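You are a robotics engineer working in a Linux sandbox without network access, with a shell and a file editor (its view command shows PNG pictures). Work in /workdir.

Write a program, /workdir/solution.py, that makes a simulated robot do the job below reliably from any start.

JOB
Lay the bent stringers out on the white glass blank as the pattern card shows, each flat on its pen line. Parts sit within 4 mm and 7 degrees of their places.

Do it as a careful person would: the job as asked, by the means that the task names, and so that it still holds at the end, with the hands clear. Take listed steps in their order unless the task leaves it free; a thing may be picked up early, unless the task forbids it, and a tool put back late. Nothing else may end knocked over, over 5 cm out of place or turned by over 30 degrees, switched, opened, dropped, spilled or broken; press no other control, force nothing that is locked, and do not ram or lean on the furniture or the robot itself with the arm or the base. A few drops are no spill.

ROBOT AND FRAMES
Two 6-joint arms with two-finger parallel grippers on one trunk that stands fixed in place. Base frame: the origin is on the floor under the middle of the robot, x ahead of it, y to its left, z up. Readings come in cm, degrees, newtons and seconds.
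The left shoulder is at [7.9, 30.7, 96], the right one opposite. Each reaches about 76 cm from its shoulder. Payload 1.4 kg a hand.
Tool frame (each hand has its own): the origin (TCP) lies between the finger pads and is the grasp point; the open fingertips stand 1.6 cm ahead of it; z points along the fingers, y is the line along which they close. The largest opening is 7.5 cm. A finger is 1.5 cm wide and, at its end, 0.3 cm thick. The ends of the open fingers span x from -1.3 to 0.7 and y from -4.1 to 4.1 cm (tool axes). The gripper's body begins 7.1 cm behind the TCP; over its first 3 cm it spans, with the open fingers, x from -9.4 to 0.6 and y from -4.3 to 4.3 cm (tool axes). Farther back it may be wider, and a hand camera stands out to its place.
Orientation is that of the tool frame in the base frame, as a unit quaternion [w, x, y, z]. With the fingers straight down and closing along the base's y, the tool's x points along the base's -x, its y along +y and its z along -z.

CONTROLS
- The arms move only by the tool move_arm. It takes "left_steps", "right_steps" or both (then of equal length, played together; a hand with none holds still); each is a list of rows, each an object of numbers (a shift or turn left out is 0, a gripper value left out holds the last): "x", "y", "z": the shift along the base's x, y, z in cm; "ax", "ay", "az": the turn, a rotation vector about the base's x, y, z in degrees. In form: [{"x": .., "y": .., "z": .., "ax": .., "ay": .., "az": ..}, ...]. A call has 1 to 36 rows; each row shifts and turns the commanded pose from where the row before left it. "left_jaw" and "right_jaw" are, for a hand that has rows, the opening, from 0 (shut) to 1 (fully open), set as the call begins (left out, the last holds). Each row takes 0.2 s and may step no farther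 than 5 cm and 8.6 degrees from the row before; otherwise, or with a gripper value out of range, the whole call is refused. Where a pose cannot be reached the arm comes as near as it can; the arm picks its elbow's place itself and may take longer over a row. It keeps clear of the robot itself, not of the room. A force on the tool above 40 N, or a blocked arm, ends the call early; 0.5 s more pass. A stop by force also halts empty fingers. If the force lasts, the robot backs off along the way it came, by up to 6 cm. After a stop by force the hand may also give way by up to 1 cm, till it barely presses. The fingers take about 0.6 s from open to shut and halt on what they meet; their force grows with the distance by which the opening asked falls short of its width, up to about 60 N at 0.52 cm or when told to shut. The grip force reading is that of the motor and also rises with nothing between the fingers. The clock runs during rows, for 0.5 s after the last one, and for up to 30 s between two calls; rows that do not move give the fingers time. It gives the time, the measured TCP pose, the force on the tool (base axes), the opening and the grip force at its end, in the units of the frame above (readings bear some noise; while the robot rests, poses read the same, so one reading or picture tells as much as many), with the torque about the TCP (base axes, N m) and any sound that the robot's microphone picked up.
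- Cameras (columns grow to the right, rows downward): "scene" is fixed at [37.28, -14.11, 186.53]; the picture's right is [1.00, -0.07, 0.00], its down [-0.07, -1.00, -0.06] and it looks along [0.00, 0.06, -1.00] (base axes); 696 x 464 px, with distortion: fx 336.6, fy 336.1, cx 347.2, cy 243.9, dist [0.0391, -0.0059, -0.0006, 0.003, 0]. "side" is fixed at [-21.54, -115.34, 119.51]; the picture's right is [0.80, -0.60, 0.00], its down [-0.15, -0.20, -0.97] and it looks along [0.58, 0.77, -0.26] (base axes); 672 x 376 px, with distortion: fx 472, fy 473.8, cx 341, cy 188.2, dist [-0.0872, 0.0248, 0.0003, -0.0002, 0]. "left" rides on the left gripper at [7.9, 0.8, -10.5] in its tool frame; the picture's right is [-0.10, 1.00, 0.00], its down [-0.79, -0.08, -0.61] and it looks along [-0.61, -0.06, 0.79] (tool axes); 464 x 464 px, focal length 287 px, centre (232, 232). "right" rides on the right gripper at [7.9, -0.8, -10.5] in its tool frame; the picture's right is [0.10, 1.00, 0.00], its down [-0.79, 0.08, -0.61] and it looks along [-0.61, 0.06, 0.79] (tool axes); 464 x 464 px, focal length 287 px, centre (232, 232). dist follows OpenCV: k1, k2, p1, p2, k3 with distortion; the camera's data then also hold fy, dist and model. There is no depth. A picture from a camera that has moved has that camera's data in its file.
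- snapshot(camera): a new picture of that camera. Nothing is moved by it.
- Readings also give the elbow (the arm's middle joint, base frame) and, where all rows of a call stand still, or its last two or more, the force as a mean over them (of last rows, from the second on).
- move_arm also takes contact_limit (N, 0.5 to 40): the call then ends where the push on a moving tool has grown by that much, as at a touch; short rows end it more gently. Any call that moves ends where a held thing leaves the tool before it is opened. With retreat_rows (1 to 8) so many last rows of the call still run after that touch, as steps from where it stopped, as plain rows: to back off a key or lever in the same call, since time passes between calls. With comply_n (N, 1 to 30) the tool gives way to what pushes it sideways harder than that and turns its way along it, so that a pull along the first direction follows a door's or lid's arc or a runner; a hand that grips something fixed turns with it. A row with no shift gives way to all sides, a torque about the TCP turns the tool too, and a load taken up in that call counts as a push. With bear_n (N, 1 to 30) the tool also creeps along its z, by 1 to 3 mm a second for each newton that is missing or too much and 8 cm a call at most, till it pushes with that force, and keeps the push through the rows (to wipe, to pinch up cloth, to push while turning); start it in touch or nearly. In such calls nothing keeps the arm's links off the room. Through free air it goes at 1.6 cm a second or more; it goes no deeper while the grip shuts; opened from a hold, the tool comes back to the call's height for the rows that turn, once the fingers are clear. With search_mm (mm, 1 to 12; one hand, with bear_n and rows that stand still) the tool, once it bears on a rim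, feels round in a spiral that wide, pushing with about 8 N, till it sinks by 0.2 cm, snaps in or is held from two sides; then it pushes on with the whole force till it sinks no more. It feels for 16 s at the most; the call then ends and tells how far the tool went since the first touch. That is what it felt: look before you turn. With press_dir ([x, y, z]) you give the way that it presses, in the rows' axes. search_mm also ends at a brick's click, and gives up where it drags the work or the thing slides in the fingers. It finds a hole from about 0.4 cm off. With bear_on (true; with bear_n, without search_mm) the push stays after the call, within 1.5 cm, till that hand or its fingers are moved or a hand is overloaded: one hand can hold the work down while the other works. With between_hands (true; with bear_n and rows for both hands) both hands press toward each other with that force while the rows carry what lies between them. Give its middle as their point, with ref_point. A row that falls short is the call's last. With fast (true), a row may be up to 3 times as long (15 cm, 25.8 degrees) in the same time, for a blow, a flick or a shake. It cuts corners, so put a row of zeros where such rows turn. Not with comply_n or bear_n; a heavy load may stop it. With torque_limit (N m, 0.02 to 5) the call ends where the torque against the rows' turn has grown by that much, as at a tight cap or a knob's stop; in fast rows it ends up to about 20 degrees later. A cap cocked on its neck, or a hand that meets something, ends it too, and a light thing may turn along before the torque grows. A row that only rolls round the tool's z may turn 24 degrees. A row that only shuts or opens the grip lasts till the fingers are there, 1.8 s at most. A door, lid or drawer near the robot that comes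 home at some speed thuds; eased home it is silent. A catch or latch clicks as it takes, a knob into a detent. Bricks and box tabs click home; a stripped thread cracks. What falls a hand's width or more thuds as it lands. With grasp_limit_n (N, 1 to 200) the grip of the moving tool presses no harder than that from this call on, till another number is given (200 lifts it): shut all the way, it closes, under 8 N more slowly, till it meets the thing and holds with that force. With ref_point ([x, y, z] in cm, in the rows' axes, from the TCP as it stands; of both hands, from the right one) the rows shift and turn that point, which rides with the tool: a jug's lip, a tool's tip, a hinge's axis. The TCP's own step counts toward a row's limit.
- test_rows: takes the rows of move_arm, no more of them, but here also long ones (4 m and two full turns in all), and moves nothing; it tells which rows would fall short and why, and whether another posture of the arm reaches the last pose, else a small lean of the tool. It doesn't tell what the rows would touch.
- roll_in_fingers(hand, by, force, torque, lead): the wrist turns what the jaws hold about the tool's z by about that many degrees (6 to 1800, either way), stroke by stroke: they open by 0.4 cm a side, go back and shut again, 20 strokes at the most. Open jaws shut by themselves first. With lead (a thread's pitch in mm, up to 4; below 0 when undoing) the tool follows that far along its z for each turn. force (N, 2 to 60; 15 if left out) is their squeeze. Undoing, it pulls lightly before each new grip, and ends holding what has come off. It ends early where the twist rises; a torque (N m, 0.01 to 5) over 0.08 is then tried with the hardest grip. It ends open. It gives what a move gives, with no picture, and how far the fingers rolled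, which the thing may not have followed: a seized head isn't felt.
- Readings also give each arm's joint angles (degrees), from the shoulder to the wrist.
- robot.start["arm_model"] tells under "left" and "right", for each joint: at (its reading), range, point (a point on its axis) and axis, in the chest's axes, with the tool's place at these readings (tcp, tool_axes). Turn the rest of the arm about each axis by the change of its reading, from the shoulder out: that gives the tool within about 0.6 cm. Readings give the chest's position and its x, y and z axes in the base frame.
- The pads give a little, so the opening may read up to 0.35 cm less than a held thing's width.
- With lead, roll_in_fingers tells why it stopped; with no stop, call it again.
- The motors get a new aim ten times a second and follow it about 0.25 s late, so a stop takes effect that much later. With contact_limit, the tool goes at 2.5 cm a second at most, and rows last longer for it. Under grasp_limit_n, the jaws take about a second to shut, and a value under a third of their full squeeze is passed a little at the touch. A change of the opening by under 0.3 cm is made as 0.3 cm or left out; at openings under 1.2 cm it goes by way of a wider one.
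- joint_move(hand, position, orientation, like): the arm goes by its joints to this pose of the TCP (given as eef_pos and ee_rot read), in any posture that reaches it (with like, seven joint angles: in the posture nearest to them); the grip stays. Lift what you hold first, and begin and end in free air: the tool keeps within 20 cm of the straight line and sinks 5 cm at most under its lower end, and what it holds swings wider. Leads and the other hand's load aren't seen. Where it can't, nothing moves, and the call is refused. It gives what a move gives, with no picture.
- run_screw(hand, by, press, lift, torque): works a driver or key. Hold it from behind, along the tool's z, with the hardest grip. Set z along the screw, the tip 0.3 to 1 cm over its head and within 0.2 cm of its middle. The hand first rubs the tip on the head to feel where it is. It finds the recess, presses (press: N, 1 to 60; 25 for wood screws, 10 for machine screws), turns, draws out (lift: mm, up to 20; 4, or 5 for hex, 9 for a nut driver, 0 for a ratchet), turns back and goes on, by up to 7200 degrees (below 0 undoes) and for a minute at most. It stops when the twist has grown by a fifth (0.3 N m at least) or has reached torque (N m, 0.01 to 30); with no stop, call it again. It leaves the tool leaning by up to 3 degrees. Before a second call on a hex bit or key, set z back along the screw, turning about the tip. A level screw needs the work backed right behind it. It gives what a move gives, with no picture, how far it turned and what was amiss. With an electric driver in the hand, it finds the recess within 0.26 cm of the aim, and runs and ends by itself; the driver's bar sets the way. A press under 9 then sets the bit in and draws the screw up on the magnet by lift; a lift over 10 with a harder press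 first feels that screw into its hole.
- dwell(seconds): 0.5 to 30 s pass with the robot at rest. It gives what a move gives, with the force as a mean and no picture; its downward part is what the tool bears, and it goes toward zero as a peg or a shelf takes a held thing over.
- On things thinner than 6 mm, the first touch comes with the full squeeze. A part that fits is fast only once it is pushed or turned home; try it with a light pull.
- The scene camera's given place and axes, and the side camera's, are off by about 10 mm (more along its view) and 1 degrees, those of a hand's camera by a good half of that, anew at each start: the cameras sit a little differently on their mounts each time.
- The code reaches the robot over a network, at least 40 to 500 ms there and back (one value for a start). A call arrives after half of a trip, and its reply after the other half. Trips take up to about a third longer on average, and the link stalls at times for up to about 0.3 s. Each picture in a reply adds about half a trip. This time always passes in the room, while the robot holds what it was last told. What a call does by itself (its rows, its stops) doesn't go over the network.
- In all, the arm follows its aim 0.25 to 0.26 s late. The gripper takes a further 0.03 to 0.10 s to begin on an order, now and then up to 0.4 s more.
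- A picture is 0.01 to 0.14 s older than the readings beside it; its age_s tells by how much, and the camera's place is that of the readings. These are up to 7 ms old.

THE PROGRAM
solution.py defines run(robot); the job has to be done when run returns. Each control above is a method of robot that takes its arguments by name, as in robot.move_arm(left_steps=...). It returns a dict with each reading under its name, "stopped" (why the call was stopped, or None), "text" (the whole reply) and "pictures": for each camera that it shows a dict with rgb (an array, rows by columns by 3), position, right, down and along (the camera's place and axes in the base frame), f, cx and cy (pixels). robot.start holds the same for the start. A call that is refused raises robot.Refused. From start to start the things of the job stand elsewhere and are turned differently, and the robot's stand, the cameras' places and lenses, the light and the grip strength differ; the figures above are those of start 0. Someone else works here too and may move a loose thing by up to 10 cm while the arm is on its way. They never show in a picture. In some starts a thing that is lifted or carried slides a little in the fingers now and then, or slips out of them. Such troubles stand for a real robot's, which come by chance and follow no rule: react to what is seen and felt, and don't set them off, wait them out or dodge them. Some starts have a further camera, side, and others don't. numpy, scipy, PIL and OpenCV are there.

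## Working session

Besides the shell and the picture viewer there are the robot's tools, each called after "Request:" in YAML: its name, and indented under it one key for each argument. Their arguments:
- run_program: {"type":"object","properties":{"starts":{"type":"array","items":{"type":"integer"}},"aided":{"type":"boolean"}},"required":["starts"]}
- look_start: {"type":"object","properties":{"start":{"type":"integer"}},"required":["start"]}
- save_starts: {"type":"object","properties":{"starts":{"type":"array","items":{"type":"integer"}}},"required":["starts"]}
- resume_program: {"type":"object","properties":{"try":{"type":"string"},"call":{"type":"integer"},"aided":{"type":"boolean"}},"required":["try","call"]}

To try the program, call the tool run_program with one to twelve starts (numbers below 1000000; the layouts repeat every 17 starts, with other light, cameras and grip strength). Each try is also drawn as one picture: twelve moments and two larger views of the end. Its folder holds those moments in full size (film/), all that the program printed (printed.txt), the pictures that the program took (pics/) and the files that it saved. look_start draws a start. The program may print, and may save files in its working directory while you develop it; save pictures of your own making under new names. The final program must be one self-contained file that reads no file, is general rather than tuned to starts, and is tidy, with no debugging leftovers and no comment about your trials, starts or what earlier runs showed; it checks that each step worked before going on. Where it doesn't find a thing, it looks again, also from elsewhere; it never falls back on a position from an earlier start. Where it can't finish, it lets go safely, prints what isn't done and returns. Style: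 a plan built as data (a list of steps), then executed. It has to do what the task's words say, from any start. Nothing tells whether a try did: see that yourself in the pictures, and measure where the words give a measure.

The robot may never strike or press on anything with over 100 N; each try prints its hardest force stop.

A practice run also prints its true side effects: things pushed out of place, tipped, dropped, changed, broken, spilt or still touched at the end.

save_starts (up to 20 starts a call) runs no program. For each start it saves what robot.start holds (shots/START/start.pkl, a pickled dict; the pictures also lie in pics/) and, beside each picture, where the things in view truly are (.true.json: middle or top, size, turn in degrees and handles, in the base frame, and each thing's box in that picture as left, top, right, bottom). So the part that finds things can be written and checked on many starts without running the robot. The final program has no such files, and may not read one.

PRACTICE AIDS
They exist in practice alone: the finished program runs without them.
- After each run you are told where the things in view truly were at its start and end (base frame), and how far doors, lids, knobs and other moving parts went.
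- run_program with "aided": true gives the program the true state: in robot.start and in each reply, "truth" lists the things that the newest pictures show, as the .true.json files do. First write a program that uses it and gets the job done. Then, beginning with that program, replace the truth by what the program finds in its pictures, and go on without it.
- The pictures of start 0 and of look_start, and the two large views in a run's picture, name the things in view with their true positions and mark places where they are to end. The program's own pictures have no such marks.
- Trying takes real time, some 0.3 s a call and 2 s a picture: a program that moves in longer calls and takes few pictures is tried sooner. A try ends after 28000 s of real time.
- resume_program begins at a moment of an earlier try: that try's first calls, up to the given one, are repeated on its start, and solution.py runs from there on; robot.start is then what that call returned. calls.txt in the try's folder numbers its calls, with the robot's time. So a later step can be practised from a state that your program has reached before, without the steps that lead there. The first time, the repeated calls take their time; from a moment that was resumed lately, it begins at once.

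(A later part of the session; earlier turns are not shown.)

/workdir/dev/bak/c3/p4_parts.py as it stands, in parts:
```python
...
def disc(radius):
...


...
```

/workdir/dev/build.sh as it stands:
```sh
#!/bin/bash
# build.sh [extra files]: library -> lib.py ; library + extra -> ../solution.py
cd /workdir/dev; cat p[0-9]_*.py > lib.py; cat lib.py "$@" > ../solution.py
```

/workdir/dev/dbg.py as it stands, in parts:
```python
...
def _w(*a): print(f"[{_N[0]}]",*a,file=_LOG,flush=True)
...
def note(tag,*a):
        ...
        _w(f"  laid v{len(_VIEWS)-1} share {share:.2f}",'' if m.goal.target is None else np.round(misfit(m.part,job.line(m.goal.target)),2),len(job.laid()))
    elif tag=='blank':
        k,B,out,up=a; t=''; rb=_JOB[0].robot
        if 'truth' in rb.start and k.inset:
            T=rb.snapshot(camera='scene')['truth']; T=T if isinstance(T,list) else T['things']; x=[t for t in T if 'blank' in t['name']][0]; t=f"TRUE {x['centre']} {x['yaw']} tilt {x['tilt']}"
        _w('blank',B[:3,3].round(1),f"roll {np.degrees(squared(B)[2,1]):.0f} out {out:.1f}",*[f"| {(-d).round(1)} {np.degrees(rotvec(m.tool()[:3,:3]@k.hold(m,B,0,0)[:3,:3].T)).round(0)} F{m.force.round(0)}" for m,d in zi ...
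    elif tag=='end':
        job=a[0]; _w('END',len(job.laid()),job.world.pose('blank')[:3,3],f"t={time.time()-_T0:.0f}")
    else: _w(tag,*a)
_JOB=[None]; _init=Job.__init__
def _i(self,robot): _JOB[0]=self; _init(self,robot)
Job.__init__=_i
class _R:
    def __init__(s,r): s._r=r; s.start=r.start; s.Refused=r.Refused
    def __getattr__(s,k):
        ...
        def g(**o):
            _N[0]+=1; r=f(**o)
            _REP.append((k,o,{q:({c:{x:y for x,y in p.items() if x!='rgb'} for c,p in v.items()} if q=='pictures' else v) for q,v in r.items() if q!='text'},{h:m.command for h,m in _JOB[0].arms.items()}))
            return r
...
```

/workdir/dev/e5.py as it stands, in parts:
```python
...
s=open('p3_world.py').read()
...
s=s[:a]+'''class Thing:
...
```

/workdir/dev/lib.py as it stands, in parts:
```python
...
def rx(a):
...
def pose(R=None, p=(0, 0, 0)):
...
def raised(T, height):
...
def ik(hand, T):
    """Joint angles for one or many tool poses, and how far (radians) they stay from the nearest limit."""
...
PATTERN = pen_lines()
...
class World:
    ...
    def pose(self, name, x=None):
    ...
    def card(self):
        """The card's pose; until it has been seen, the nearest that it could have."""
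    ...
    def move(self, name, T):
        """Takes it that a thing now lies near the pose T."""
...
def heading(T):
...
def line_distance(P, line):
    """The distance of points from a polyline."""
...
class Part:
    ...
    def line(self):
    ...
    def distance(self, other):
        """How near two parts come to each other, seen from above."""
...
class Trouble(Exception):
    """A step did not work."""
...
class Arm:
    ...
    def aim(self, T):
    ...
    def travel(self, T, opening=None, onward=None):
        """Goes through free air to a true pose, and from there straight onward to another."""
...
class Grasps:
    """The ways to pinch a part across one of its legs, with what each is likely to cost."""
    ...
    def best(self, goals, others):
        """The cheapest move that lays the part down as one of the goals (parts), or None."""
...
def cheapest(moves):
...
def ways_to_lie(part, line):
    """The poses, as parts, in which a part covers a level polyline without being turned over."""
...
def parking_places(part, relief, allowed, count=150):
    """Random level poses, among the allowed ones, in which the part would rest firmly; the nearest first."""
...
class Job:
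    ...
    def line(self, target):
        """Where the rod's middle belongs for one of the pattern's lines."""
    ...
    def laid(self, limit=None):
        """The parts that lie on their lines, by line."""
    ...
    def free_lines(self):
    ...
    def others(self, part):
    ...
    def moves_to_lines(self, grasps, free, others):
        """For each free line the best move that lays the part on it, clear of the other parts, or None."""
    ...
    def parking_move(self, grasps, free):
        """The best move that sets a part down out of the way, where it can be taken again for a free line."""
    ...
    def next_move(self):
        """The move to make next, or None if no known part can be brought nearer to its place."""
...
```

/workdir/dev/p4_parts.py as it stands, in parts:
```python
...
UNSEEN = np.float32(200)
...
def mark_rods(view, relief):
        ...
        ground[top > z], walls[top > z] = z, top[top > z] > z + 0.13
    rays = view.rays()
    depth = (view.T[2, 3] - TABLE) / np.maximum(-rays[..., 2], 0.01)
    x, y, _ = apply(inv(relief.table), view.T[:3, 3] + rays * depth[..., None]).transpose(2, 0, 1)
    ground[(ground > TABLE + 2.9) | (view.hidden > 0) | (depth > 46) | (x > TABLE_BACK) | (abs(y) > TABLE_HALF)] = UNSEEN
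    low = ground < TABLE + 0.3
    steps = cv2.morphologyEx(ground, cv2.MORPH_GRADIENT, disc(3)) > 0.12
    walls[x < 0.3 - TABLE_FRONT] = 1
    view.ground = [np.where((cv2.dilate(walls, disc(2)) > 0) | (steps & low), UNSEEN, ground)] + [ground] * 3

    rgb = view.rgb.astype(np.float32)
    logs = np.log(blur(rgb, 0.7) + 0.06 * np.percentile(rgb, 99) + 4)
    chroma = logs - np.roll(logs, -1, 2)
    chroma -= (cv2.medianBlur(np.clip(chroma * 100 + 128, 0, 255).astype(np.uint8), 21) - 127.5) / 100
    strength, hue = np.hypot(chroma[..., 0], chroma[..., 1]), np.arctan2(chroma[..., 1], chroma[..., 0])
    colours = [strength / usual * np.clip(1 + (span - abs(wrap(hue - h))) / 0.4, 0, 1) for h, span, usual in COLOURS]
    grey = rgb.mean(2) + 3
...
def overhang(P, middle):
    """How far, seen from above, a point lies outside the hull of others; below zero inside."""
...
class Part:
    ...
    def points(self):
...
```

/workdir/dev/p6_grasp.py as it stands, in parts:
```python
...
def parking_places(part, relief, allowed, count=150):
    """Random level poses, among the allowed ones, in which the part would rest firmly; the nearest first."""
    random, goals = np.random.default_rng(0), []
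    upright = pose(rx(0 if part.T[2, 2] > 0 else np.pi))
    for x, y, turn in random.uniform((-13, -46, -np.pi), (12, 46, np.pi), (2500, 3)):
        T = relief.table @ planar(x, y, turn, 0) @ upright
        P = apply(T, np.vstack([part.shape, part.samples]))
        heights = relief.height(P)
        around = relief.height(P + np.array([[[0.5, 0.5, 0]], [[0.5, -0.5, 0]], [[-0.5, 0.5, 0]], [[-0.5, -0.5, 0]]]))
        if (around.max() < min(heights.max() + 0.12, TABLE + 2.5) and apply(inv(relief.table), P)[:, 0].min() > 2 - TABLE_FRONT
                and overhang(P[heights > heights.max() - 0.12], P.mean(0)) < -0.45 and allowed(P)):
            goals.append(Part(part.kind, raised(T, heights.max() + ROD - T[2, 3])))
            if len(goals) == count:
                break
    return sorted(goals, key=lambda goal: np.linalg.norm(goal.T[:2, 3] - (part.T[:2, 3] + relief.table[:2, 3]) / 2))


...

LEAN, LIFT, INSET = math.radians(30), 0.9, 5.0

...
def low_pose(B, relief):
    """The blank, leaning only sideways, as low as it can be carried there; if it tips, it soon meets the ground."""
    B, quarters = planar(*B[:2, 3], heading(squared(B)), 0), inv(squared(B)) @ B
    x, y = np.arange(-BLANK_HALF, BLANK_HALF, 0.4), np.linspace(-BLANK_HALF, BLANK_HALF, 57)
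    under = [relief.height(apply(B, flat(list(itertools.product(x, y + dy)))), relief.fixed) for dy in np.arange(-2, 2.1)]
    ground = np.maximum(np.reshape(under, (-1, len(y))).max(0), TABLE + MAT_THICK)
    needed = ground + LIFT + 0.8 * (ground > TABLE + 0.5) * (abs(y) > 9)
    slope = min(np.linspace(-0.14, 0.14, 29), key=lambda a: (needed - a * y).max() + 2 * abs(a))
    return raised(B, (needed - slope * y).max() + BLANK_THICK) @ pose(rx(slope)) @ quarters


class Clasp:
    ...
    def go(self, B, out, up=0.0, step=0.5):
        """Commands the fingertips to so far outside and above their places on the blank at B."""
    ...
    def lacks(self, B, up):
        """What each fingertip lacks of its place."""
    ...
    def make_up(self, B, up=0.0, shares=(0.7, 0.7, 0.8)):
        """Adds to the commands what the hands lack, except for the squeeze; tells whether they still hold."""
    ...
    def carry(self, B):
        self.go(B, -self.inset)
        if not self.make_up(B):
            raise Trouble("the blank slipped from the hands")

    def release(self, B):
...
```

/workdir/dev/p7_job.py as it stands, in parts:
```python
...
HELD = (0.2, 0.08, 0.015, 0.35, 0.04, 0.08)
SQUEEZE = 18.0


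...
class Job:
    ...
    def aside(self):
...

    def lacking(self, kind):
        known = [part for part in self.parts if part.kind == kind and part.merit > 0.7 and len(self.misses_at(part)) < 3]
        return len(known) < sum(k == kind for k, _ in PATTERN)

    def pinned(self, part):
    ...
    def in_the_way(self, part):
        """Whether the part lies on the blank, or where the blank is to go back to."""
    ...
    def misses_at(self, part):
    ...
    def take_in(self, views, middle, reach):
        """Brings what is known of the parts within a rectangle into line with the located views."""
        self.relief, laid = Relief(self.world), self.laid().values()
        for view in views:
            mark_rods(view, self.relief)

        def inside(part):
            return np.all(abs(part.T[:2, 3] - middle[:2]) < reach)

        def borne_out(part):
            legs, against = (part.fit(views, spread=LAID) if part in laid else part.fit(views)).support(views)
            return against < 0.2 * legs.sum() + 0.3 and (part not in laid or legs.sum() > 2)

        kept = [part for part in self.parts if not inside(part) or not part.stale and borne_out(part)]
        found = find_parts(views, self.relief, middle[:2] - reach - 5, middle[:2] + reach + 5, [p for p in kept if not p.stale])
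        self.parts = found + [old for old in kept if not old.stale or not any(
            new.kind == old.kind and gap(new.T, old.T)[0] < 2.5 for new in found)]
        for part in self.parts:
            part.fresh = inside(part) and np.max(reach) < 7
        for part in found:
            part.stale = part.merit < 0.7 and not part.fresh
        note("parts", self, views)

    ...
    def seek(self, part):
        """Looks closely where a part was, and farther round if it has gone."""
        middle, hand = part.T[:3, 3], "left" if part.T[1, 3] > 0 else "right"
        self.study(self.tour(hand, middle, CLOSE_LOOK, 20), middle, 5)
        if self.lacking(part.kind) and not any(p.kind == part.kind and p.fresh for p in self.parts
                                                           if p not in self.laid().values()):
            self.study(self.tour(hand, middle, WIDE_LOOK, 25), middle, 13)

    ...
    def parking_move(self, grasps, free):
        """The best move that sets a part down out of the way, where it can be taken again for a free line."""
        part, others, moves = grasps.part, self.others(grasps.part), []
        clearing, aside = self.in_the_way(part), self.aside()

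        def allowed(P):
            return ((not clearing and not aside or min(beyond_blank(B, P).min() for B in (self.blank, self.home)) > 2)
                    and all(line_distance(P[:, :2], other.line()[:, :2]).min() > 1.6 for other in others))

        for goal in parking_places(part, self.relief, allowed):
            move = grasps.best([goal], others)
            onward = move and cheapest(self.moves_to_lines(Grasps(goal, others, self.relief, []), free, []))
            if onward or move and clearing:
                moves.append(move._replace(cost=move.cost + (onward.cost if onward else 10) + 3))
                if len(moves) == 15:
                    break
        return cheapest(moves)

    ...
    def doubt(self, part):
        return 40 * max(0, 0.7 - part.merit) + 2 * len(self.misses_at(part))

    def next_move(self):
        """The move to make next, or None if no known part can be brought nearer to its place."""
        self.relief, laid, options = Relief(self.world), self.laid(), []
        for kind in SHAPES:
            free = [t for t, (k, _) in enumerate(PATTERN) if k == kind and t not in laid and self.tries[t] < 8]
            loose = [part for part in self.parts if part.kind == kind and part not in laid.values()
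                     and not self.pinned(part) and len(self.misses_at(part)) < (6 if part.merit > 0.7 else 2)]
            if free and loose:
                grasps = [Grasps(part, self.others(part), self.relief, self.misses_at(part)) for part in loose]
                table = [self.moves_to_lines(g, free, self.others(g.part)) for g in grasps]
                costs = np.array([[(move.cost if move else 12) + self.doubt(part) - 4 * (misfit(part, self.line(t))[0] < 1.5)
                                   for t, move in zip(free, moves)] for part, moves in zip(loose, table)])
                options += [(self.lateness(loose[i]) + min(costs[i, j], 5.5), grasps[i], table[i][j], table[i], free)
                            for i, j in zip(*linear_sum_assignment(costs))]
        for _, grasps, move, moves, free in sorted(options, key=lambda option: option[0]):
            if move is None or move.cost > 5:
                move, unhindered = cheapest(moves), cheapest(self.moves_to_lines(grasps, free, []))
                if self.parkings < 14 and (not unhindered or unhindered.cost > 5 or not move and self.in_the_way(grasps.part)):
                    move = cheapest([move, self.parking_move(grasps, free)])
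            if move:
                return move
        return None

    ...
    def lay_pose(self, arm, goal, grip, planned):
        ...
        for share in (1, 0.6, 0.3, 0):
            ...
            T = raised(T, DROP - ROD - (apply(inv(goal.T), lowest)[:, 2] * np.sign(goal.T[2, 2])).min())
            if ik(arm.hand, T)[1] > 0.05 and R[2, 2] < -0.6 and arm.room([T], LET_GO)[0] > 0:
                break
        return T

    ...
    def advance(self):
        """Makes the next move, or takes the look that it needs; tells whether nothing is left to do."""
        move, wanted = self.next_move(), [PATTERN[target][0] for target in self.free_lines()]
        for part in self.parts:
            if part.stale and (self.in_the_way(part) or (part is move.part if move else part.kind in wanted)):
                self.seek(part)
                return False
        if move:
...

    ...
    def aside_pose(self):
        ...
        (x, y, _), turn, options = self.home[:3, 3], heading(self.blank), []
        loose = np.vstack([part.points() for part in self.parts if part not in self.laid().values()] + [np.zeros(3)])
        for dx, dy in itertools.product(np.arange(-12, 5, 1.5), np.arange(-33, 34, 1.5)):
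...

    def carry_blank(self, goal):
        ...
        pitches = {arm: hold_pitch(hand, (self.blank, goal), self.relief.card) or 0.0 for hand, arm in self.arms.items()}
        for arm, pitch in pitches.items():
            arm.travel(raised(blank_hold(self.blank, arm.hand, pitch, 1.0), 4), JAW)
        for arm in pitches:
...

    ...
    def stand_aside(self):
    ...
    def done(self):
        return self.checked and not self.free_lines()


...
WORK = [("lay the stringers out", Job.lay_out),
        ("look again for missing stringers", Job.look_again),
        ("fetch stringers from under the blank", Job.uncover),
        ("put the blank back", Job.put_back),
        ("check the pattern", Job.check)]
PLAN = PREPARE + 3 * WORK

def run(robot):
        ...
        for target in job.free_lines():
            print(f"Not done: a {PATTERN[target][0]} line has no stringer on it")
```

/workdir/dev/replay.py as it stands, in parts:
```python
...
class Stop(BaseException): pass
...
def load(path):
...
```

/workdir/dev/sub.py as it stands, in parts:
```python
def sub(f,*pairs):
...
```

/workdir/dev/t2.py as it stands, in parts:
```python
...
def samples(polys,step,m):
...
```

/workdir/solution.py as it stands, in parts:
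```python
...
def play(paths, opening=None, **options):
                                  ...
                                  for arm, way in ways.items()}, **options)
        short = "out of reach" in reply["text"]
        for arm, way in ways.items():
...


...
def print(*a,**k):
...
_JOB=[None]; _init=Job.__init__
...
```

```bash
cd /workdir/dev && ls *.py | tr '\n' ' '; grep -l "class.*Fake\|class Replay" *.py; ls ../runs/026_start34/pics | head -8; nproc; python3 r.py 026_start36 right 144 153 | cut -c1-250; grep -A8 "^\[139\]" ../runs/026_start36/debug.txt | cut -c1-200
```

```text
b1.py b2.py b3.py b4.py b5.py b6.py b7.py b8.py b9.py bench.py chk.py common.py dbg.py devlib.py e1.py e2.py e3.py e4.py e5.py e6.py e7.py kin0.py lib.py mk.py p0_kin.py p1_model.py p2_view.py p3_world.py p4_parts.py p5_arm.py p6_grasp.py p7_job.py probe1.py probe2.py probe3.py probe4.py r.py replay.py s.py s2.py s3.py s4.py s5.py sub.py t1.py t10.py t11.py t12.py t13.py t14.py t15.py t16.py t17.py t18.py t19.py t2.py t20.py t21.py t22.py t23.py t24.py t25.py t26.py t27.py t28.py t29.py t3.py t30.py t31.py t32.py t4.py t40.py t41.py t42.py t43.py t44.py t45.py t5.py t6.py t7.py t8.py t9.py v.py x_beam.py x_lift.py x_tip.py 000_left.json
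000_left.png
000_right.json
000_right.png
000_scene.json
000_scene.png
000_side.json
000_side.png
2
144 3 d [-0.37  0.18 -1.5  -1.08  8.08  0.73] {} 
     pos [55.57 -9.39 77.02] cmd [54.54 -9.66 76.97] dq [ 0.   1.5 -2.9  4.2 -0.1  0.5] F [5. 2. 2.] w 0.21 q [ 15.  81.   0.  23.  81.  79. 114.] 
145 3 d [-1.05 -0.46 -0.32 -1.34  2.61  1.13] {} 
     pos [55.   -9.53 77.02] cmd [ 53.49 -10.12  76.65] dq [ 0.1  3.5 -6.2  7.  -1.3  1.2] F [5. 1. 6.] w 0.21 q [ 15.  83.   0.  19.  84.  79. 113.] 
146 2 d [-0.48 -0.32 -0.32 -1.31  0.99  0.95] {} 
     pos [54.87 -9.66 76.93] cmd [ 53.02 -10.45  76.33] dq [ 0.3  5.5 -9.8  9.9 -2.1  1.5] F [6. 1. 6.] w 0.21 q [ 15.  81.   0.  24.  82.  79. 113.] 
147 2 d [-0.35 -0.19 -0.23 -1.09  1.08  0.61] {} 
     pos [54.75 -9.65 76.85] cmd [ 52.67 -10.64  76.1 ] dq [ 0.2  4.8 -7.9  9.8 -2.2  1.3] F [-0. -0.  8.] w 0.21 q [ 15.  81.   0.  23.  82.  80. 113.] 
148 snapshot
149 2 d [-0.89  0.11  0.39 -1.12  1.56  0.21] {} 
     pos [54.72 -9.67 76.85] cmd [54.72 -9.67 76.85] dq [0. 0. 0. 0. 0. 0.] F [ 0. -2.  8.] w 0.21 q [ 15.  81.   0.  22.  83.  80. 113.] 
150 2 d [-0.01 -0.    0.6   0.   -0.   -0.  ] {} 
     pos [54.32 -9.86 77.03] cmd [54.71 -9.67 77.45] dq [ 0.  -0.3 -0.4 -0.4  0.3 -0.3] F [4. 2. 4.] w 0.21 q [ 15.  81.   0.  22.  84.  80. 112.] 
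151 2 d [0. 0. 0. 0. 0. 0.] {'grasp_limit_n': 18.0, 'right_jaw': 0.17} 
     pos [53.81 -9.86 77.14] cmd [54.71 -9.67 77.45] dq [-0.   1.1 -3.2  0.  -0.  -0.5] F [7. 2. 5.] w 1.31 q [ 15.  80.   0.  24.  84.  80. 112.] 
152 5 d [-1.1  -0.24  3.18 -0.39  1.87  0.56] {} 
     pos [ 51.73 -10.77  77.77] cmd [ 51.73 -10.77  77.77] dq [0. 0. 0. 0. 0. 0.] F [ 7.  1. -1.] w 1.31 q [ 15.  77.   0.  29.  87.  82. 112.] 
153 2 d [-0.02 -0.01  2.56  0.   -0.   -0.  ] {} 
     pos [ 51.25 -10.91  79.64] cmd [ 51.25 -10.91  79.64] dq [0. 0. 0. 0. 0. 0.] F [ 8.  2. -1.] w 1.31 q [ 15.  73.   0.  32.  88.  82. 112.] 
[139]   shut w 0.21 off [ 0.07 -0.52  0.02] F [-4. -2. 10.]
[143]   hover v14 share 0.95 off [-0.   -0.31  2.29] ang 8.1 grip [1.06 1.49 1.37] n [ 0.13 -0.11 -0.99] F [-0. -0.  1.] sl 1 [31 93]/[31 93]
[148]    weak blank [28 80]/[28 81] slack 1 mv 1.3
[148]   hover v15 share 0.95 off [ 0.92 -0.11 -0.31] ang 1.9 grip [1.07 1.49 1.35] n [ 0.13 -0.12 -0.98] F [-0. -0.  8.] sl 1 [28 80]/[28 81]
[149] ## Trouble: the arm fell short of its pose
[152] ## Trouble: the arm fell short of its pose
[160]    weak blank [39 86]/[39 87] slack 1 mv 1.1
[160] PARTS 19 3 bla[ 62.5 -13.4  76.2]0.68 red[54.6 -8.5 75.3]0.95 bla[ 62.3 -12.7  76.4]0.16
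[162] PICK v19 red [54.7 -8.7 75.2] ->7 right cost 1.6 open 1.7 pr True z [ 0.1   0.31 -0.95] share 0.97 moved 0.24 1.1 t=360
```

```bash
cd /workdir/dev && cat replay.py; grep -B14 -A3 "^\[1045\]" ../runs/026_start36/debug.txt | cut -c1-200;  grep -B3 -A12 "^\[1089\]" ../runs/026_start36/debug.txt | cut -c1-200; python3 r.py 026_start36 right 1093 1100 | cut -c1-250
```

```text
"""replay.py run [last call]: feeds a run's recorded replies to its own solution.py; dumps every locate's inputs."""
import sys,os,glob,pickle,importlib.util,numpy as np,cv2,copy
from multiprocessing import Pool
class Stop(BaseException): pass
class Robot:
    class Refused(Exception): pass
    def __init__(s,run,last):
        s.start,s.R=pickle.load(open(run+'/replies.pkl','rb')); s.n=0; s.last=min(last,len(s.R)); s.bad=0
        s.pics=sorted((f for f in glob.glob(run+'/pics/*.png') if not os.path.basename(f).startswith('000')),key=lambda f:int(os.path.basename(f).split('_')[0]))
    def __getattr__(s,k):
        def f(**o):
            if s.n>=s.last or s.R[s.n][0]!=k: raise Stop(f'{s.n} {k}')
            r=copy.deepcopy(s.R[s.n][2]); s.n+=1
            if k=='snapshot':
                s.file=s.pics.pop(0); p=r['pictures'][o['camera']]; p['rgb']=cv2.imread(s.file)[...,::-1].copy(); s.pic={**p,'rgb':s.file,'call':s.n}
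            return r
        return f
def load(path):
    spec=importlib.util.spec_from_file_location('lib',path); m=importlib.util.module_from_spec(spec); sys.modules['lib']=m; spec.loader.exec_module(m); return m
def job(name):
    cv2.setNumThreads(1)
    run='/workdir/runs/'+name; os.makedirs('/tmp/rp/'+name,exist_ok=True); os.chdir('/tmp/rp/'+name)
    sys.stdout=open('out.txt','w')
    m=load(run+'/solution.py'); rb=Robot(run,10**6); ev=[]
    pic,loc,put,bw=m.Arm.picture,m.Job.locate,m.World.put,m.build_world
    def picture(self):
        v=pic(self); v.src=dict(pic=rb.pic,hand=v.hand,opening=v.opening); return v
    def locate(self,view):
        rods=[(p.kind,m.inv(self.blank)@p.T,p.T,p.stale) for p in self.parts]
        W=self.world; before=dict(x=W.x.copy(),P=W.P.copy(),blank=W.things['blank'].base.copy())
        ok=loc(self,view); ev.append(dict(view.src,rods=rods,ok=ok,T=view.T,B=W.pose('blank'),before=before,n=rb.n)); return ok
    def build(world,views):
        ev.append(dict(survey=[v.src for v in views],layout={n:world.pose(n) for n in world.things},mounts=world.nominal)); bw(world,views)
        ev[-1]['world']=pickle.dumps(world)
    m.Arm.picture,m.Job.locate,m.build_world=picture,locate,build
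    try: m.run(rb); res='end'
    except Stop as e: res=f'stop {e}'
    pickle.dump(ev,open('/tmp/rp/'+name+'.pkl','wb')); sys.stdout=sys.__stdout__
    return f'{name} {res} of {len(rb.R)}, {len(ev)} events'
if __name__=='__main__':
    with Pool(2,maxtasksperchild=1) as p:
        for s in p.imap(job,sys.argv[1:]): print(s,flush=True)
[1027] STEP fetch stringers from under the blank
[1032] blank [49.1 -0.  75. ] roll -0 out 0.9 | [0.3 1.1 0.8] [ 1.  0. -0.] F[0. 1. 2.] | [ 0.2 -0.8  1.1] [-0. -1.  1.] F[-2. -0.  2.] 
[1033] blank [49.1 -0.  75. ] roll -0 out 0.9 | [-0.1  1.1  0.2] [ 0.  0. -0.] F[ 4. -1. -2.] | [ 0.1 -0.8  0.6] [-0. -1.  1.] F[-2.  0.  2.] 
[1034] blank [49.1 -0.  75. ] roll -0 out 0.9 | [0.2 1.  0. ] [-0. -0.  0.] F[ 2. -0.  0.] | [-0.2 -1.  -0. ] [-0.  0. -0.] F[-0. -0.  3.] 
[1035] blank [49.1 -0.  75. ] roll -0 out -0.0 | [ 0.1 -0.   0.2] [-0. -0. -0.] F[-5.  1.  2.] | [-0.3 -0.5 -0. ] [-1.  1. -0.] F[-6. -4.  5.] 
[1036] blank [49.1 -0.  75. ] roll -0 out -1.0 | [ 0.1 -0.5  0.1] [ 1. -0.  0.] F[-6.  6.  3.] | [-0.1  0.1 -0. ] [-1.  1. -0.] F[-6. -6.  6.] 
[1037] blank [49.1 -0.  75. ] roll -0 out -2.0 | [ 0.1 -0.7 -0. ] [ 3. -0. -0.] F[-6.  9.  4.] | [-0.1  0.3 -0.1] [-2.  1.  0.] F[ -8. -10.  11.] 
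[1038] blank [49.1 -0.  75. ] roll -0 out -3.0 | [-0.  -0.8 -0.2] [ 3. -0.  1.] F[-2. 12.  8.] | [-0.2  0.4 -0. ] [-3.  0. -0.] F[ -3. -13.  11.] 
[1039] blank [49.1 -0.  75. ] roll -0 out -4.0 | [-0.  -0.9 -0.1] [ 2. -0.  1.] F[-1. 15. 10.] | [-0.2  0.5 -0.1] [-3.  1.  0.] F[ -5. -16.  11.] 
[1040] blank [49.1 -0.  75. ] roll -0 out -5.0 | [-0.1 -1.1 -0.2] [ 3. -0.  1.] F[-5. 19. 11.] | [-0.2  0.6 -0. ] [-3.  1. -0.] F[  5. -18.  15.] 
[1041] blank [49.1 -0.  75.7] roll -0 out -5.0 | [ 0.  -0.9 -0.7] [ 2. -0.  1.] F[ 6. 11.  2.] | [-0.2  0.5 -0.5] [-2.  1. -0.] F[  6. -12.   3.] 
[1042] blank [49.1 -0.  75.7] roll -0 out -5.0 | [ 0.  -0.9 -0.6] [ 1. -0.  1.] F[ 8.  9. -3.] | [-0.1  0.5 -0.4] [-2.  0. -0.] F[  2. -13.  -0.] 
[1043] blank [48.1 -2.7 75.7] roll 0 out -5.0 | [ 0.6  1.1 -0.5] [ 3. -2. -0.] F[ 3. 22. -1.] | [1.1 2.6 0.3] [ 4. -2. -1.] F[ 2. -6. -5.] 
[1044] blank [47.1 -5.4 75.7] roll 0 out -5.0 | [ 1.4  3.2 -0.6] [11. -4.  0.] F[-1. 34.  3.] | [1.  4.  1.5] [ 9. -1.  1.] F[ 5.  1. -3.] 
[1045] ## Trouble: the arm stopped: stopped in row 4 (left hand): the arm was blocked (hand on something outside); the commanded pose is now the measured one
[1061] find blank [48.87 -1.38 74.8 ] 0.8780507638595745
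[1061] PARTS 13 6 
[1078]    weak right [ 2 27]/[ 2 52] slack 1 mv 0.0
[1078]    weak right [ 2 27]/[ 2 52] slack 1 mv 0.0
[1078] PARTS 13 8 
[1081] PICK v312 green [48.4 -9.1 75.2] ->11 right cost 0.3 open 1.7 pr True z [ 0.  0. -1.] share 0.98 moved 0.04 0.1 t=1985
[1089]   shut w 0.21 off [0.09 0.35 0.26] F [4. 4. 9.]
[1093]   hover v313 share 0.96 off [-0.09  0.14  2.49] ang 5.5 grip [ 0.45 -1.49  1.38] n [ 0.03  0.08 -1.  ] F [-0.  0.  2.] sl 1 [36 43]/[36 43]
[1098]   hover v314 share 0.96 off [ 0.1  -0.29 -0.15] ang 4.1 grip [ 0.4  -1.46  1.25] n [ 0.02  0.16 -0.99] F [7. 4. 2.] sl 3 [30 26]/[30 26]
[1100] ## Trouble: the arm fell short of its pose
[1103] ## Trouble: the arm fell short of its pose
[1111] PARTS 13 3 gre[48.8 -9.4 75.1]1.00
[1113] PICK v318 green [48.8 -9.3 75.1] ->11 right cost 0.3 open 1.7 pr True z [-0.   -0.02 -1.  ] share 0.97 moved 0.05 0.4 t=2067
[1119]   shut w 0.21 off [0.19 0.42 0.28] F [-7. -2.  7.]
[1123]   hover v319 share 0.95 off [-0.18 -0.23  2.63] ang 4.4 grip [ 0.18 -1.47  1.44] n [-0.04 -0.05  1.  ] F [-4. -1.  2.] sl 1 [35 43]/[36 44]
[1128]   hover v320 share 0.95 off [-0.01 -0.14 -0.18] ang 2.8 grip [ 0.12 -1.48  1.35] n [-0.04 -0.1   0.99] F [8. 4. 0.] sl 1 [29 26]/[29 26]
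[1132]   hover v321 share 0.95 off [ 0.39 -0.09 -0.27] ang 0.8 grip [ 0.1  -1.48  1.33] n [-0.04 -0.11  0.99] F [-6. -5.  1.] sl 7 [20 26]/[29 26]
[1136]   hover v322 share 0.95 off [-0.64 -0.53 -0.27] ang 1.1 grip [ 0.01 -1.47  1.3 ] n [-0.04 -0.13  0.99] F [ 5.  3. -1.] sl 7 [24 28]/[27 28]
[1140]   hover v323 share 0.95 off [ 0.37 -0.03  0.06] ang 0.8 grip [ 0.05 -1.46  1.32] n [-0.03 -0.12  0.99] F [-1.  1. -0.] sl 7 [19 26]/[29 26]
1093 snapshot
1094 3 d [ 0.18 -0.1  -1.78 -1.24  5.43 -0.61] {} 
     pos [47.47 -9.67 77.32] cmd [ 47.09 -10.1   77.07] dq [-0.2 -2.1  4.8 -2.5 -0.   0.2] F [-8. -4.  1.] w 0.21 q [ 30.  72.   0.  38.  78.  88. -53.] 
1095 2 d [-0.33 -0.11 -0.29 -0.09  0.85  0.73] {} 
     pos [47.09 -9.91 77.06] cmd [ 46.76 -10.22  76.78] dq [-0.1 -2.2  5.  -2.9  0.1  0.6] F [-2. -1.  1.] w 0.21 q [ 30.  73.   0.  39.  78.  88. -54.] 
1096 2 d [ 0.05  0.13 -0.03  0.33 -0.15  0.48] {} 
     pos [46.98 -9.86 77.02] cmd [ 46.81 -10.09  76.74] dq [-0.1 -2.2  5.  -3.3 -0.   0.5] F [3. 2. 3.] w 0.21 q [ 30.  73.   0.  39.  78.  88. -54.] 
1097 2 d [ 0.16  0.08  0.01  0.1  -0.48 -0.07] {} 
     pos [47.04 -9.87 77.06] cmd [ 46.97 -10.01  76.75] dq [-0.  -2.5  5.6 -4.1 -0.1  0.3] F [7. 4. 2.] w 0.21 q [ 30.  73.   0.  39.  78.  88. -54.] 
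1098 snapshot
1099 2 d [-0.21  0.16  0.36  0.88  4.09 -0.33] {} 
     pos [47.23 -9.51 77.38] cmd [46.76 -9.85 77.11] dq [-0.2 -2.5  5.8 -2.6  0.2  0.4] F [-6. -3.  2.] w 0.21 q [ 29.  79.   0.  26.  87.  86. -55.] 
1100 2 d [-0.4  -0.2   0.04 -0.54  1.73 -0.11] {} 
     pos [47.05 -9.59 77.38] cmd [47.05 -9.59 77.38] dq [0. 0. 0. 0. 0. 0.] F [-6. -2.  2.] w 0.21 q [ 29.  79.   0.  26.  87.  86. -55.] 
```

```bash
cd /workdir/dev && cat > rp.py <<'EOF'
"""rp.py RUN LAST : replays a run's replies to its own solution.py up to call LAST; pickles the job's state to /tmp/job_RUN_LAST.pkl"""
import sys,os,pickle,numpy as np,cv2,copy,glob,importlib.util
from replay import Stop,load
class Robot:
    class Refused(Exception): pass
    def __init__(s,run,last):
        s.start,s.R=pickle.load(open(run+'/replies.pkl','rb')); s.n=0; s.last=min(last,len(s.R))
        s.pics=sorted((f for f in glob.glob(run+'/pics/*.png') if not os.path.basename(f).startswith('000')),key=lambda f:int(os.path.basename(f).split('_')[0]))
        s.short={int(l[1:l.index(']')]) for l in open(run+'/debug.txt') if '] short' in l or 'fell short' in l}
    def __getattr__(s,k):
        def f(**o):
            if s.n>=s.last or s.R[s.n][0]!=k: raise Stop(f'{s.n} {k}')
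            r=copy.deepcopy(s.R[s.n][2]); s.n+=1
            r.setdefault('text','out of reach' if s.n in s.short else '')
            if k=='snapshot': r['pictures'][o['camera']]['rgb']=cv2.imread(s.pics.pop(0))[...,::-1].copy()
            return r
        return f
name,last=sys.argv[1],int(sys.argv[2]); cv2.setNumThreads(1)
run='/workdir/runs/'+name; os.makedirs('/tmp/rp/'+name,exist_ok=True); os.chdir('/tmp/rp/'+name)
m=load(run+'/solution.py'); rb=Robot(run,last)
try: m.run(rb)
except Stop as e: print('stop',e)
j=m._JOB[0]; j.robot=None
for a in j.arms.values(): a.robot=None
pickle.dump(j,open(f'/tmp/job_{name}_{last}.pkl','wb'))
EOF
export OMP_NUM_THREADS=1 OPENBLAS_NUM_THREADS=1; (time python3 rp.py 026_start34 529 > /tmp/o1 2>&1) 2>&1 | grep real &  (python3 rp.py 026_start36 502 > /tmp/o2 2>&1); wait; tail -3 /tmp/o1 /tmp/o2
```

```text
real	1m42.458stail: option used in invalid context -- 3
```

```bash
cd /workdir/dev && tail -n 3 /tmp/o1; tail -n 3 /tmp/o2; cat > t50.py <<'EOF'
from devlib import *
j=pickle.load(open('/tmp/job_026_start34_529.pkl','rb'))
free=j.free_lines(); print(free)
p=[p for p in j.parts if p.kind=='orange' and p not in j.laid().values()][0]
print(p.T, p.merit,p.stale)
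G=Grasps(p,j.others(p),j.relief,[])
for o in (j.others(p),[]):
    m=j.moves_to_lines(G,free,o)[0]; print(m and (m.cost,m.hand))
m=j.parking_move(G,free); print(m and m.cost)
for g in ways_to_lie(p,j.line(free[0])): print([round(g.distance(o),2) for o in j.others(p)])
print(j.next_move())
EOF
python3 t50.py
```

```text
Trouble: the arm stopped: stopped in row 2 (right hand): the held thing left the tool; the commanded pose is now the measured one
stop 529 move_arm
Trouble: the arm fell short of its pose
Trouble: the arm fell short of its pose
stop 163 snapshot
[12]
[[-1.    0.08 -0.02 49.25]
 [-0.08 -1.   -0.01 10.53]
 [-0.02 -0.01  1.   75.81]
 [ 0.    0.    0.    1.  ]] 1.0 False
None
None
None
[np.float64(6.92), np.float64(3.56), np.float64(1.81), np.float64(5.8), np.float64(2.06), np.float64(3.39), np.float64(1.85), np.float64(5.49), np.float64(8.17), np.float64(2.05), np.float64(4.51), np.float64(1.57), np.float64(4.78)]
None
```

```bash
cd /workdir/dev && cat >> t50.py <<'EOF'
print(len(G.cost),G.cost.min() if len(G.cost) else None,{h:(np.isfinite(r).sum(),(r+G.cost).min()) for h,r in G.reach.items()})
print('card',j.relief.card[:3,3],heading(j.relief.card))
def allowed(P): return all(line_distance(P[:, :2], other.line()[:, :2]).min() > 1.6 for other in j.others(p))
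pl=parking_places(p,j.relief,allowed); print(len(pl))
ms=[G.best([g],j.others(p)) for g in pl]; print(sum(m is not None for m in ms))
for g,m in list(zip(pl,ms))[:60]:
    on=cheapest(j.moves_to_lines(Grasps(g,j.others(p),j.relief,[]),free,[])) if m else None
    if m: print(g.T[:3,3],round(np.degrees(heading(g.T))),m.hand,round(m.cost,1),on and (on.hand,round(on.cost,1)))
g=ways_to_lie(p,j.line(12))[0]; print(g.T)
EOF
python3 t50.py | tail -n +11
```

```text
1896 0.1680178624380288 {'left': (np.int64(778), np.float64(0.23749247858485711)), 'right': (np.int64(148), np.float64(2.468032123536367))}
card [ 64.41 -14.2   74.  ] 0.02580591284700635
0
0
[[  0.98   0.21   0.01  47.69]
 [ -0.21   0.98  -0.   -11.59]
 [ -0.01  -0.     1.    74.95]
 [  0.     0.     0.     1.  ]]
```

```bash
cd /workdir/dev && cat v.py; python3 v.py 026_start36 102 117 147 255 145 146
```

```text
from devlib import *
run='../runs/'+sys.argv[1]; VV=pickle.load(open(run+'/views.pkl','rb')); ims=[]
for k in map(int,sys.argv[2:]):
    d=VV[k]; v=View.__new__(View); v.T,v.f,v.centre=d['T'],d['f'],d['centre']; v.dist=None
    im=bright(cv2.imdecode(d['rgb'],1).astype(float))
    for line in d['lines']:
        P=along_lines([line],0.5,0)[0]; Q=apply(inv(v.T),P); ok=Q[:,2]>2
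        for u,w in Q[ok,:2]/Q[ok,2:]*v.f+v.centre:
            if 0<=u<463 and 0<=w<463: im[int(round(w)),int(round(u))]=(255,0,255)
    cv2.putText(im,f"v{k} c{d['n']} {d['tag']}",(3,14),0,0.5,(255,255,0),1); ims.append(im)
sheet(ims,3)
```

View /tmp/a.png

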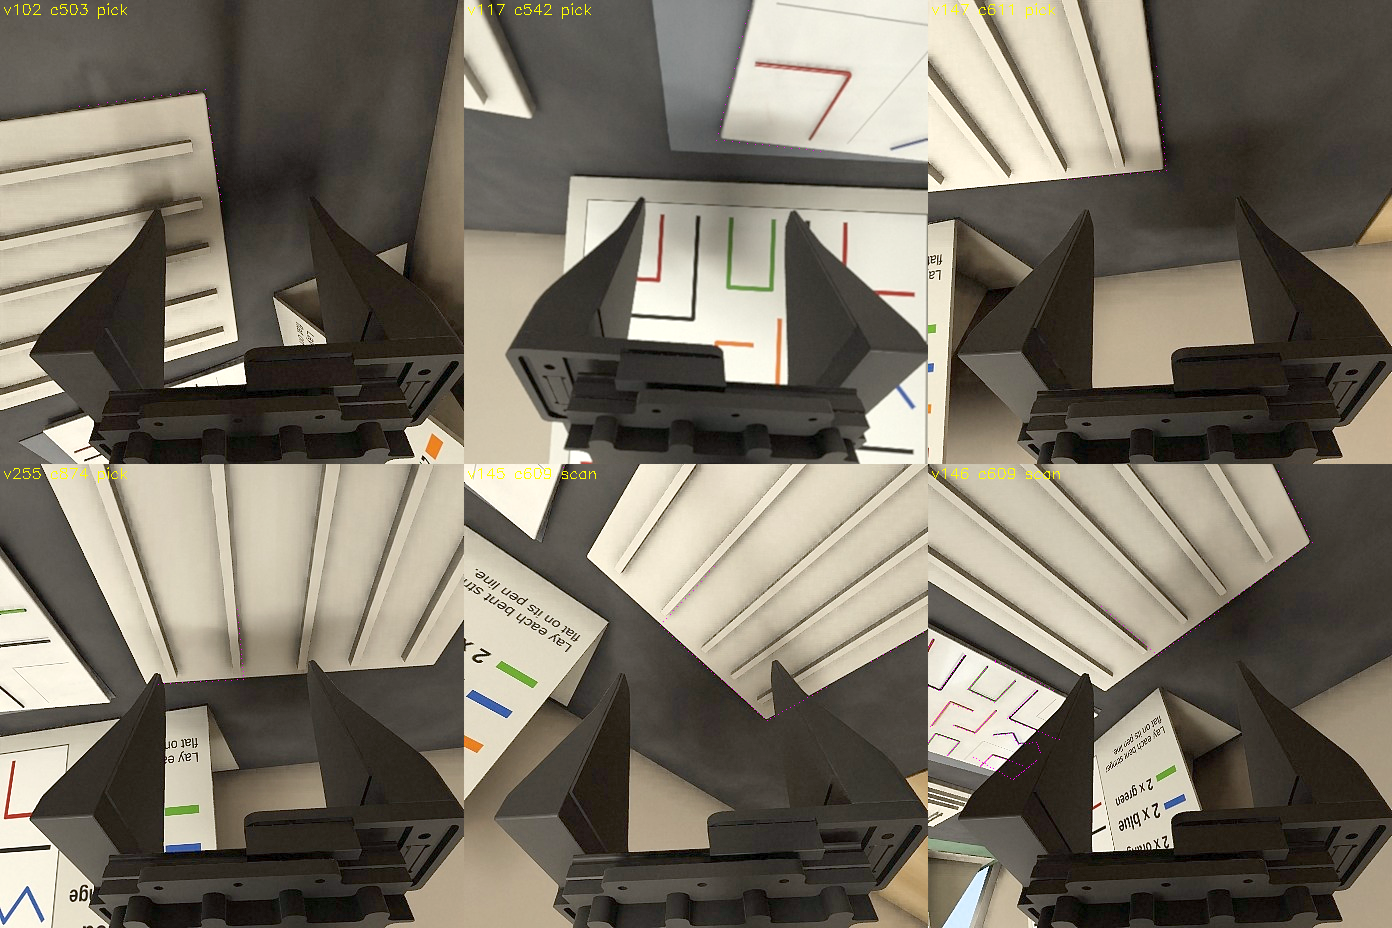

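```bash
cd /workdir/dev && mkdir -p bak/c4 && cp p[0-9]_*.py dbg.py bak/c4/ && cat sub.py && cat > /tmp/e.py <<'EOF'
import sys; sys.path.insert(0,'/workdir/dev')
from sub import sub
sub('p6_grasp.py',
"""    upright = pose(rx(0 if part.T[2, 2] > 0 else np.pi))
""","""    upright = pose(rx(0 if part.T[2, 2] > 0 else np.pi))
    firm = max(-0.45, 0.7 * overhang(part.shape, part.samples.mean(0)))
""",
"P.mean(0)) < -0.45 and allowed(P)","P.mean(0)) < firm and allowed(P)",
"LEAN, LIFT, INSET = math.radians(30), 0.9, 5.0","LEAN, LIFT, INSET = math.radians(30), 1.4, 5.0",
"needed = ground + LIFT + 0.8 *","needed = ground + LIFT + 0.4 *",
"""        self.go(B, -self.inset)
        if not self.make_up(B):
            raise Trouble("the blank slipped from the hands")
""","""        \"\"\"Takes the blank to a pose, and lifts on till neither hand hangs low.\"\"\"
        for _ in range(4):
            self.go(B, -self.inset)
            if not self.make_up(B):
                raise Trouble("the blank slipped from the hands")
            if self.lacks(B, 0)[:, 2].max() < 0.4:
                break
""")
sub('p4_parts.py',
"""np.where((cv2.dilate(walls, disc(2)) > 0) | (steps & low), UNSEEN, ground)""",
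"""np.where(cv2.dilate(walls | (steps & low), disc(2)) > 0, UNSEEN, ground)""")
sub('p7_job.py',
"""        if self.lacking(part.kind) and not any(p.kind == part.kind and p.fresh for p in self.parts
                                                           if p not in self.laid().values()):
""","""        if part.merit < SURE:
            self.misses.append((part.kind, pose(None, part.line()[1])))
        elif self.lacking(part.kind) and not any(p.kind == part.kind and p.fresh for p in self.loose()):
""",
"""    def lacking(self, kind):
        known = [part for part in self.parts if part.kind == kind and part.merit > 0.7 and""",
"""    def loose(self):
        \"\"\"The parts that are still wanted for a line and have not been given up.\"\"\"
        laid, wanted = self.laid().values(), [PATTERN[target][0] for target in self.free_lines()]
        return [part for part in self.parts if part not in laid and part.kind in wanted
                and len(self.misses_at(part)) < (6 if part.merit > SURE else 2)]

    def lacking(self, kind):
        known = [part for part in self.parts if part.kind == kind and part.merit > SURE and""",
"part.stale = part.merit < 0.7 and","part.stale = part.merit < SURE and",
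"40 * max(0, 0.7 - part.merit)","40 * max(0, SURE - part.merit)",
"SQUEEZE = 18.0\n","SQUEEZE, SURE = 18.0, 0.7\n",
"""            loose = [part for part in self.parts if part.kind == kind and part not in laid.values()
                     and not self.pinned(part) and len(self.misses_at(part)) < (6 if part.merit > 0.7 else 2)]
""","""            loose = [part for part in self.loose() if part.kind == kind and not self.pinned(part)]
""",
"cheapest(self.moves_to_lines(grasps, free, []))","cheapest(self.moves_to_lines(grasps, free, list(laid.values())))",
"""        clearing, aside = self.in_the_way(part), self.aside()
""","""        clearing, aside, laid = self.in_the_way(part), self.aside(), list(self.laid().values())
""",
"Grasps(goal, others, self.relief, []), free, []))","Grasps(goal, others, self.relief, []), free, laid))",
"if ik(arm.hand, T)[1] > 0.05 and R[2, 2]","if ik(arm.hand, arm.aim(T))[1] > 0.22 and R[2, 2]",
"""        move, wanted = self.next_move(), [PATTERN[target][0] for target in self.free_lines()]
        for part in self.parts:
            if part.stale and (self.in_the_way(part) or (part is move.part if move else part.kind in wanted)):
""","""        move = self.next_move()
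        for part in self.loose():
            if part.stale and (not move or part is move.part or self.in_the_way(part)):
""",
"""[part.points() for part in self.parts if part not in self.laid().values()] + [np.zeros(3)]""",
"""[part.points() for part in self.loose() if part.merit > SURE] + [np.zeros(3)]""",
"""        for arm, pitch in pitches.items():
            arm.travel(raised(""","""        self.stand_aside()
        for arm, pitch in pitches.items():
            arm.travel(raised(""",
"return self.checked and not self.free_lines()","return self.checked and not self.aside() and not self.free_lines()",
"PREPARE + 3 * WORK","PREPARE + 5 * WORK",
"""            print(f"Not done: a {PATTERN[target][0]} line has no stringer on it")""",
"""            print(f"Not done: one of the {PATTERN[target][0]} lines has no stringer on it")""")
sub('dbg.py',"for q,v in r.items() if q!='text'}","for q,v in r.items()}",
"""    else: _w(tag,*a)
""","""    else: _w(tag,*a)
    if tag in ('STEP','end') and _JOB[0].blank is not None:
        import copy; j=copy.copy(_JOB[0]); j.robot=None; j.arms={}; j.held=None; j.relief=None; w=j.world=copy.copy(j.world); w.tips={}
        try: pickle.dump(dict(world={k:({n:vars(t) for n,t in v.items()} if k=='things' else v) for k,v in vars(w).items()},parts=[vars(p) for p in j.parts],job={k:v for k,v in vars(j).items() if k not in ('world','parts')}),open(f'job_{_N[0]}.pkl','wb'))
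        except Exception as e: _w('nopickle',e)
""")
EOF
python3 /tmp/e.py && ./build.sh dbg.py && python3 t50.py | tail -n 45 | cut -c1-200
```

```text
def sub(f,*pairs):
    s=open(f).read()
    for a,b in zip(pairs[::2],pairs[1::2]):
        assert s.count(a)==1,(f,a,s.count(a))
        s=s.replace(a,b)
    open(f,'w').write(s)
[40.64  8.89 75.8 ] 15 left 1.0 ('right', np.float64(1.3))
[56.94 11.43 75.1 ] -55 left 2.1 ('left', np.float64(4.4))
[45.29 14.2  75.8 ] -13 left 0.2 ('right', np.float64(3.4))
[42.69 14.22 75.1 ] -81 left 0.2 ('left', np.float64(4.4))
[46.15 18.54 75.8 ] -175 left 0.2 ('left', np.float64(3.7))
[48.71 18.9  75.8 ] -5 left 0.2 ('left', np.float64(2.9))
[48.78 18.99 75.8 ] -9 left 0.2 ('left', np.float64(3.1))
[44.13 18.49 75.8 ] -11 left 0.2 ('left', np.float64(3.0))
[46.13 19.07 75.8 ] -151 left 0.2 None
[44.6  18.98 75.8 ] 2 left 0.3 ('left', np.float64(3.0))
[43.46 19.07 75.8 ] 166 left 0.2 ('left', np.float64(3.2))
[38.53 19.55 75.1 ] -87 left 0.2 ('right', np.float64(5.2))
[ 43.   -24.05  74.3 ] 70 right 3.3 ('right', np.float64(0.7))
[51.18 22.86 75.8 ] -11 left 0.2 ('left', np.float64(3.4))
[ 58.73 -22.85  74.3 ] -121 right 7.5 ('right', np.float64(1.3))
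[41.42 22.17 75.8 ] -159 left 0.2 ('left', np.float64(3.5))
[47.59 23.35 75.8 ] 156 left 0.2 ('left', np.float64(3.6))
[ 42.03 -24.52  74.3 ] 125 right 3.3 ('right', np.float64(1.2))
[44.08 23.27 75.8 ] 150 left 0.4 ('left', np.float64(3.6))
[60.02 21.37 74.1 ] 171 left 2.2 None
[39.27 22.34 75.8 ] 9 left 0.4 ('left', np.float64(3.0))
[60.42 22.72 74.1 ] -124 left 1.3 None
[ 37.58 -25.07  74.3 ] 147 right 3.3 ('right', np.float64(3.9))
[59.49 23.8  74.1 ] -167 left 1.5 None
[ 47.04 -28.5   74.1 ] 84 right 3.4 ('right', np.float64(0.7))
[ 54.48 -28.46  74.1 ] 128 right 3.4 None
[ 39.76 -27.71  74.1 ] 109 right 3.4 ('right', np.float64(0.7))
[ 52.14 -29.24  74.1 ] 76 right 3.4 ('right', np.float64(0.7))
[ 48.45 -29.49  74.1 ] 64 right 3.4 ('right', np.float64(0.7))
[ 56.42 -28.85  74.1 ] -124 right 7.3 ('right', np.float64(0.7))
[ 56.93 -28.81  74.1 ] -158 right 7.2 ('right', np.float64(0.7))
[60.24 26.04 74.1 ] -76 left 1.2 ('left', np.float64(6.7))
[ 37.39 -28.74  74.1 ] 154 right 3.4 ('right', np.float64(0.9))
[ 37.33 -28.88  74.1 ] 172 right 3.4 ('right', np.float64(0.3))
[ 59.  -29.8  74.1] 92 right 3.4 ('right', np.float64(5.4))
[ 60.17 -29.46  74.1 ] -114 right 7.6 ('right', np.float64(1.6))
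[ 52.83 -31.46  74.1 ] 96 right 3.4 ('right', np.float64(0.7))
[ 55.71 -31.22  74.1 ] -124 right 7.3 ('right', np.float64(0.5))
[ 38.29 -30.37  74.1 ] 178 right 3.4 ('right', np.float64(0.3))
[58.92 29.   74.1 ] -176 left 2.2 None
[47.15 30.98 74.1 ] 26 left 0.6 ('left', np.float64(4.2))
[[  0.98   0.21   0.01  47.69]
 [ -0.21   0.98  -0.   -11.59]
 [ -0.01  -0.     1.    74.95]
 [  0.     0.     0.     1.  ]]
```

```bash
cd /workdir/dev && grep -l "find_parts" t*.py b*.py; cat $(grep -l "find_parts" t*.py | tail -n 1); ls /tmp/w_* /tmp/p_* 2>/dev/null | wc -l
```

```text
t17.py
from devlib import *
from multiprocessing import Pool
def job(run):
    cv2.setNumThreads(1)
    W,V,L=world_of(run); R=Relief(W)
    for v in V: mark_rods(v,R)
    m=W.middle(); t=time.time(); parts=find_parts(V,R,m-(22,54),m+(27,54)); stubs=[]; t=time.time()-t
    pickle.dump((parts,stubs),open('/tmp/p_'+run.split('/')[-1]+'.pkl','wb'))
    T=truths(L); b=[x for x in T if 'blank' in x['name']][0]; off=W.pose('blank')[:3,3]-b['centre']-(0,0,.3)
    T=[x for x in T if x['name'] in NAMES]; s=f"{run[8:]} t={t:.0f} n={len(parts)}/{len(T)}"
    used=set(); dz=[]
    for x in T:
        c=[(np.linalg.norm((bbox_centre(p)-x['centre']-off)[:2]),i) for i,p in enumerate(parts) if p.kind==NAMES[x['name']] and i not in used]
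        if c and min(c)[0]<1.8: used.add(min(c)[1]); dz.append(bbox_centre(parts[min(c)[1]])[2]-x['centre'][2])
        else: s+=f"\n   MISS {NAMES[x['name']]} {x['centre']} tilt {x['tilt']}"
    s+=f"  dz {np.min(dz):.2f}..{np.max(dz):.2f} min merit {np.sort([p.merit for i,p in enumerate(parts) if i in used])[:3]}"
    for i,p in enumerate(parts):
        if i not in used: s+=f"\n   EXTRA {p.kind} {bbox_centre(p)} {p.merit:.2f}"
    s+='  unsure '+' '.join(f"{p.kind}{bbox_centre(p).round(0)}{p.merit:.1f}" for p in stubs[:6])+f' ({len(stubs)})'
    return s
if __name__=='__main__':
    R=[r for r in runs_all() if len(sys.argv)<2 or r.split('start')[1] in sys.argv[1:]]
    with Pool(2) as p:
        for s in p.imap(job,R): print(s,flush=True)
34
```

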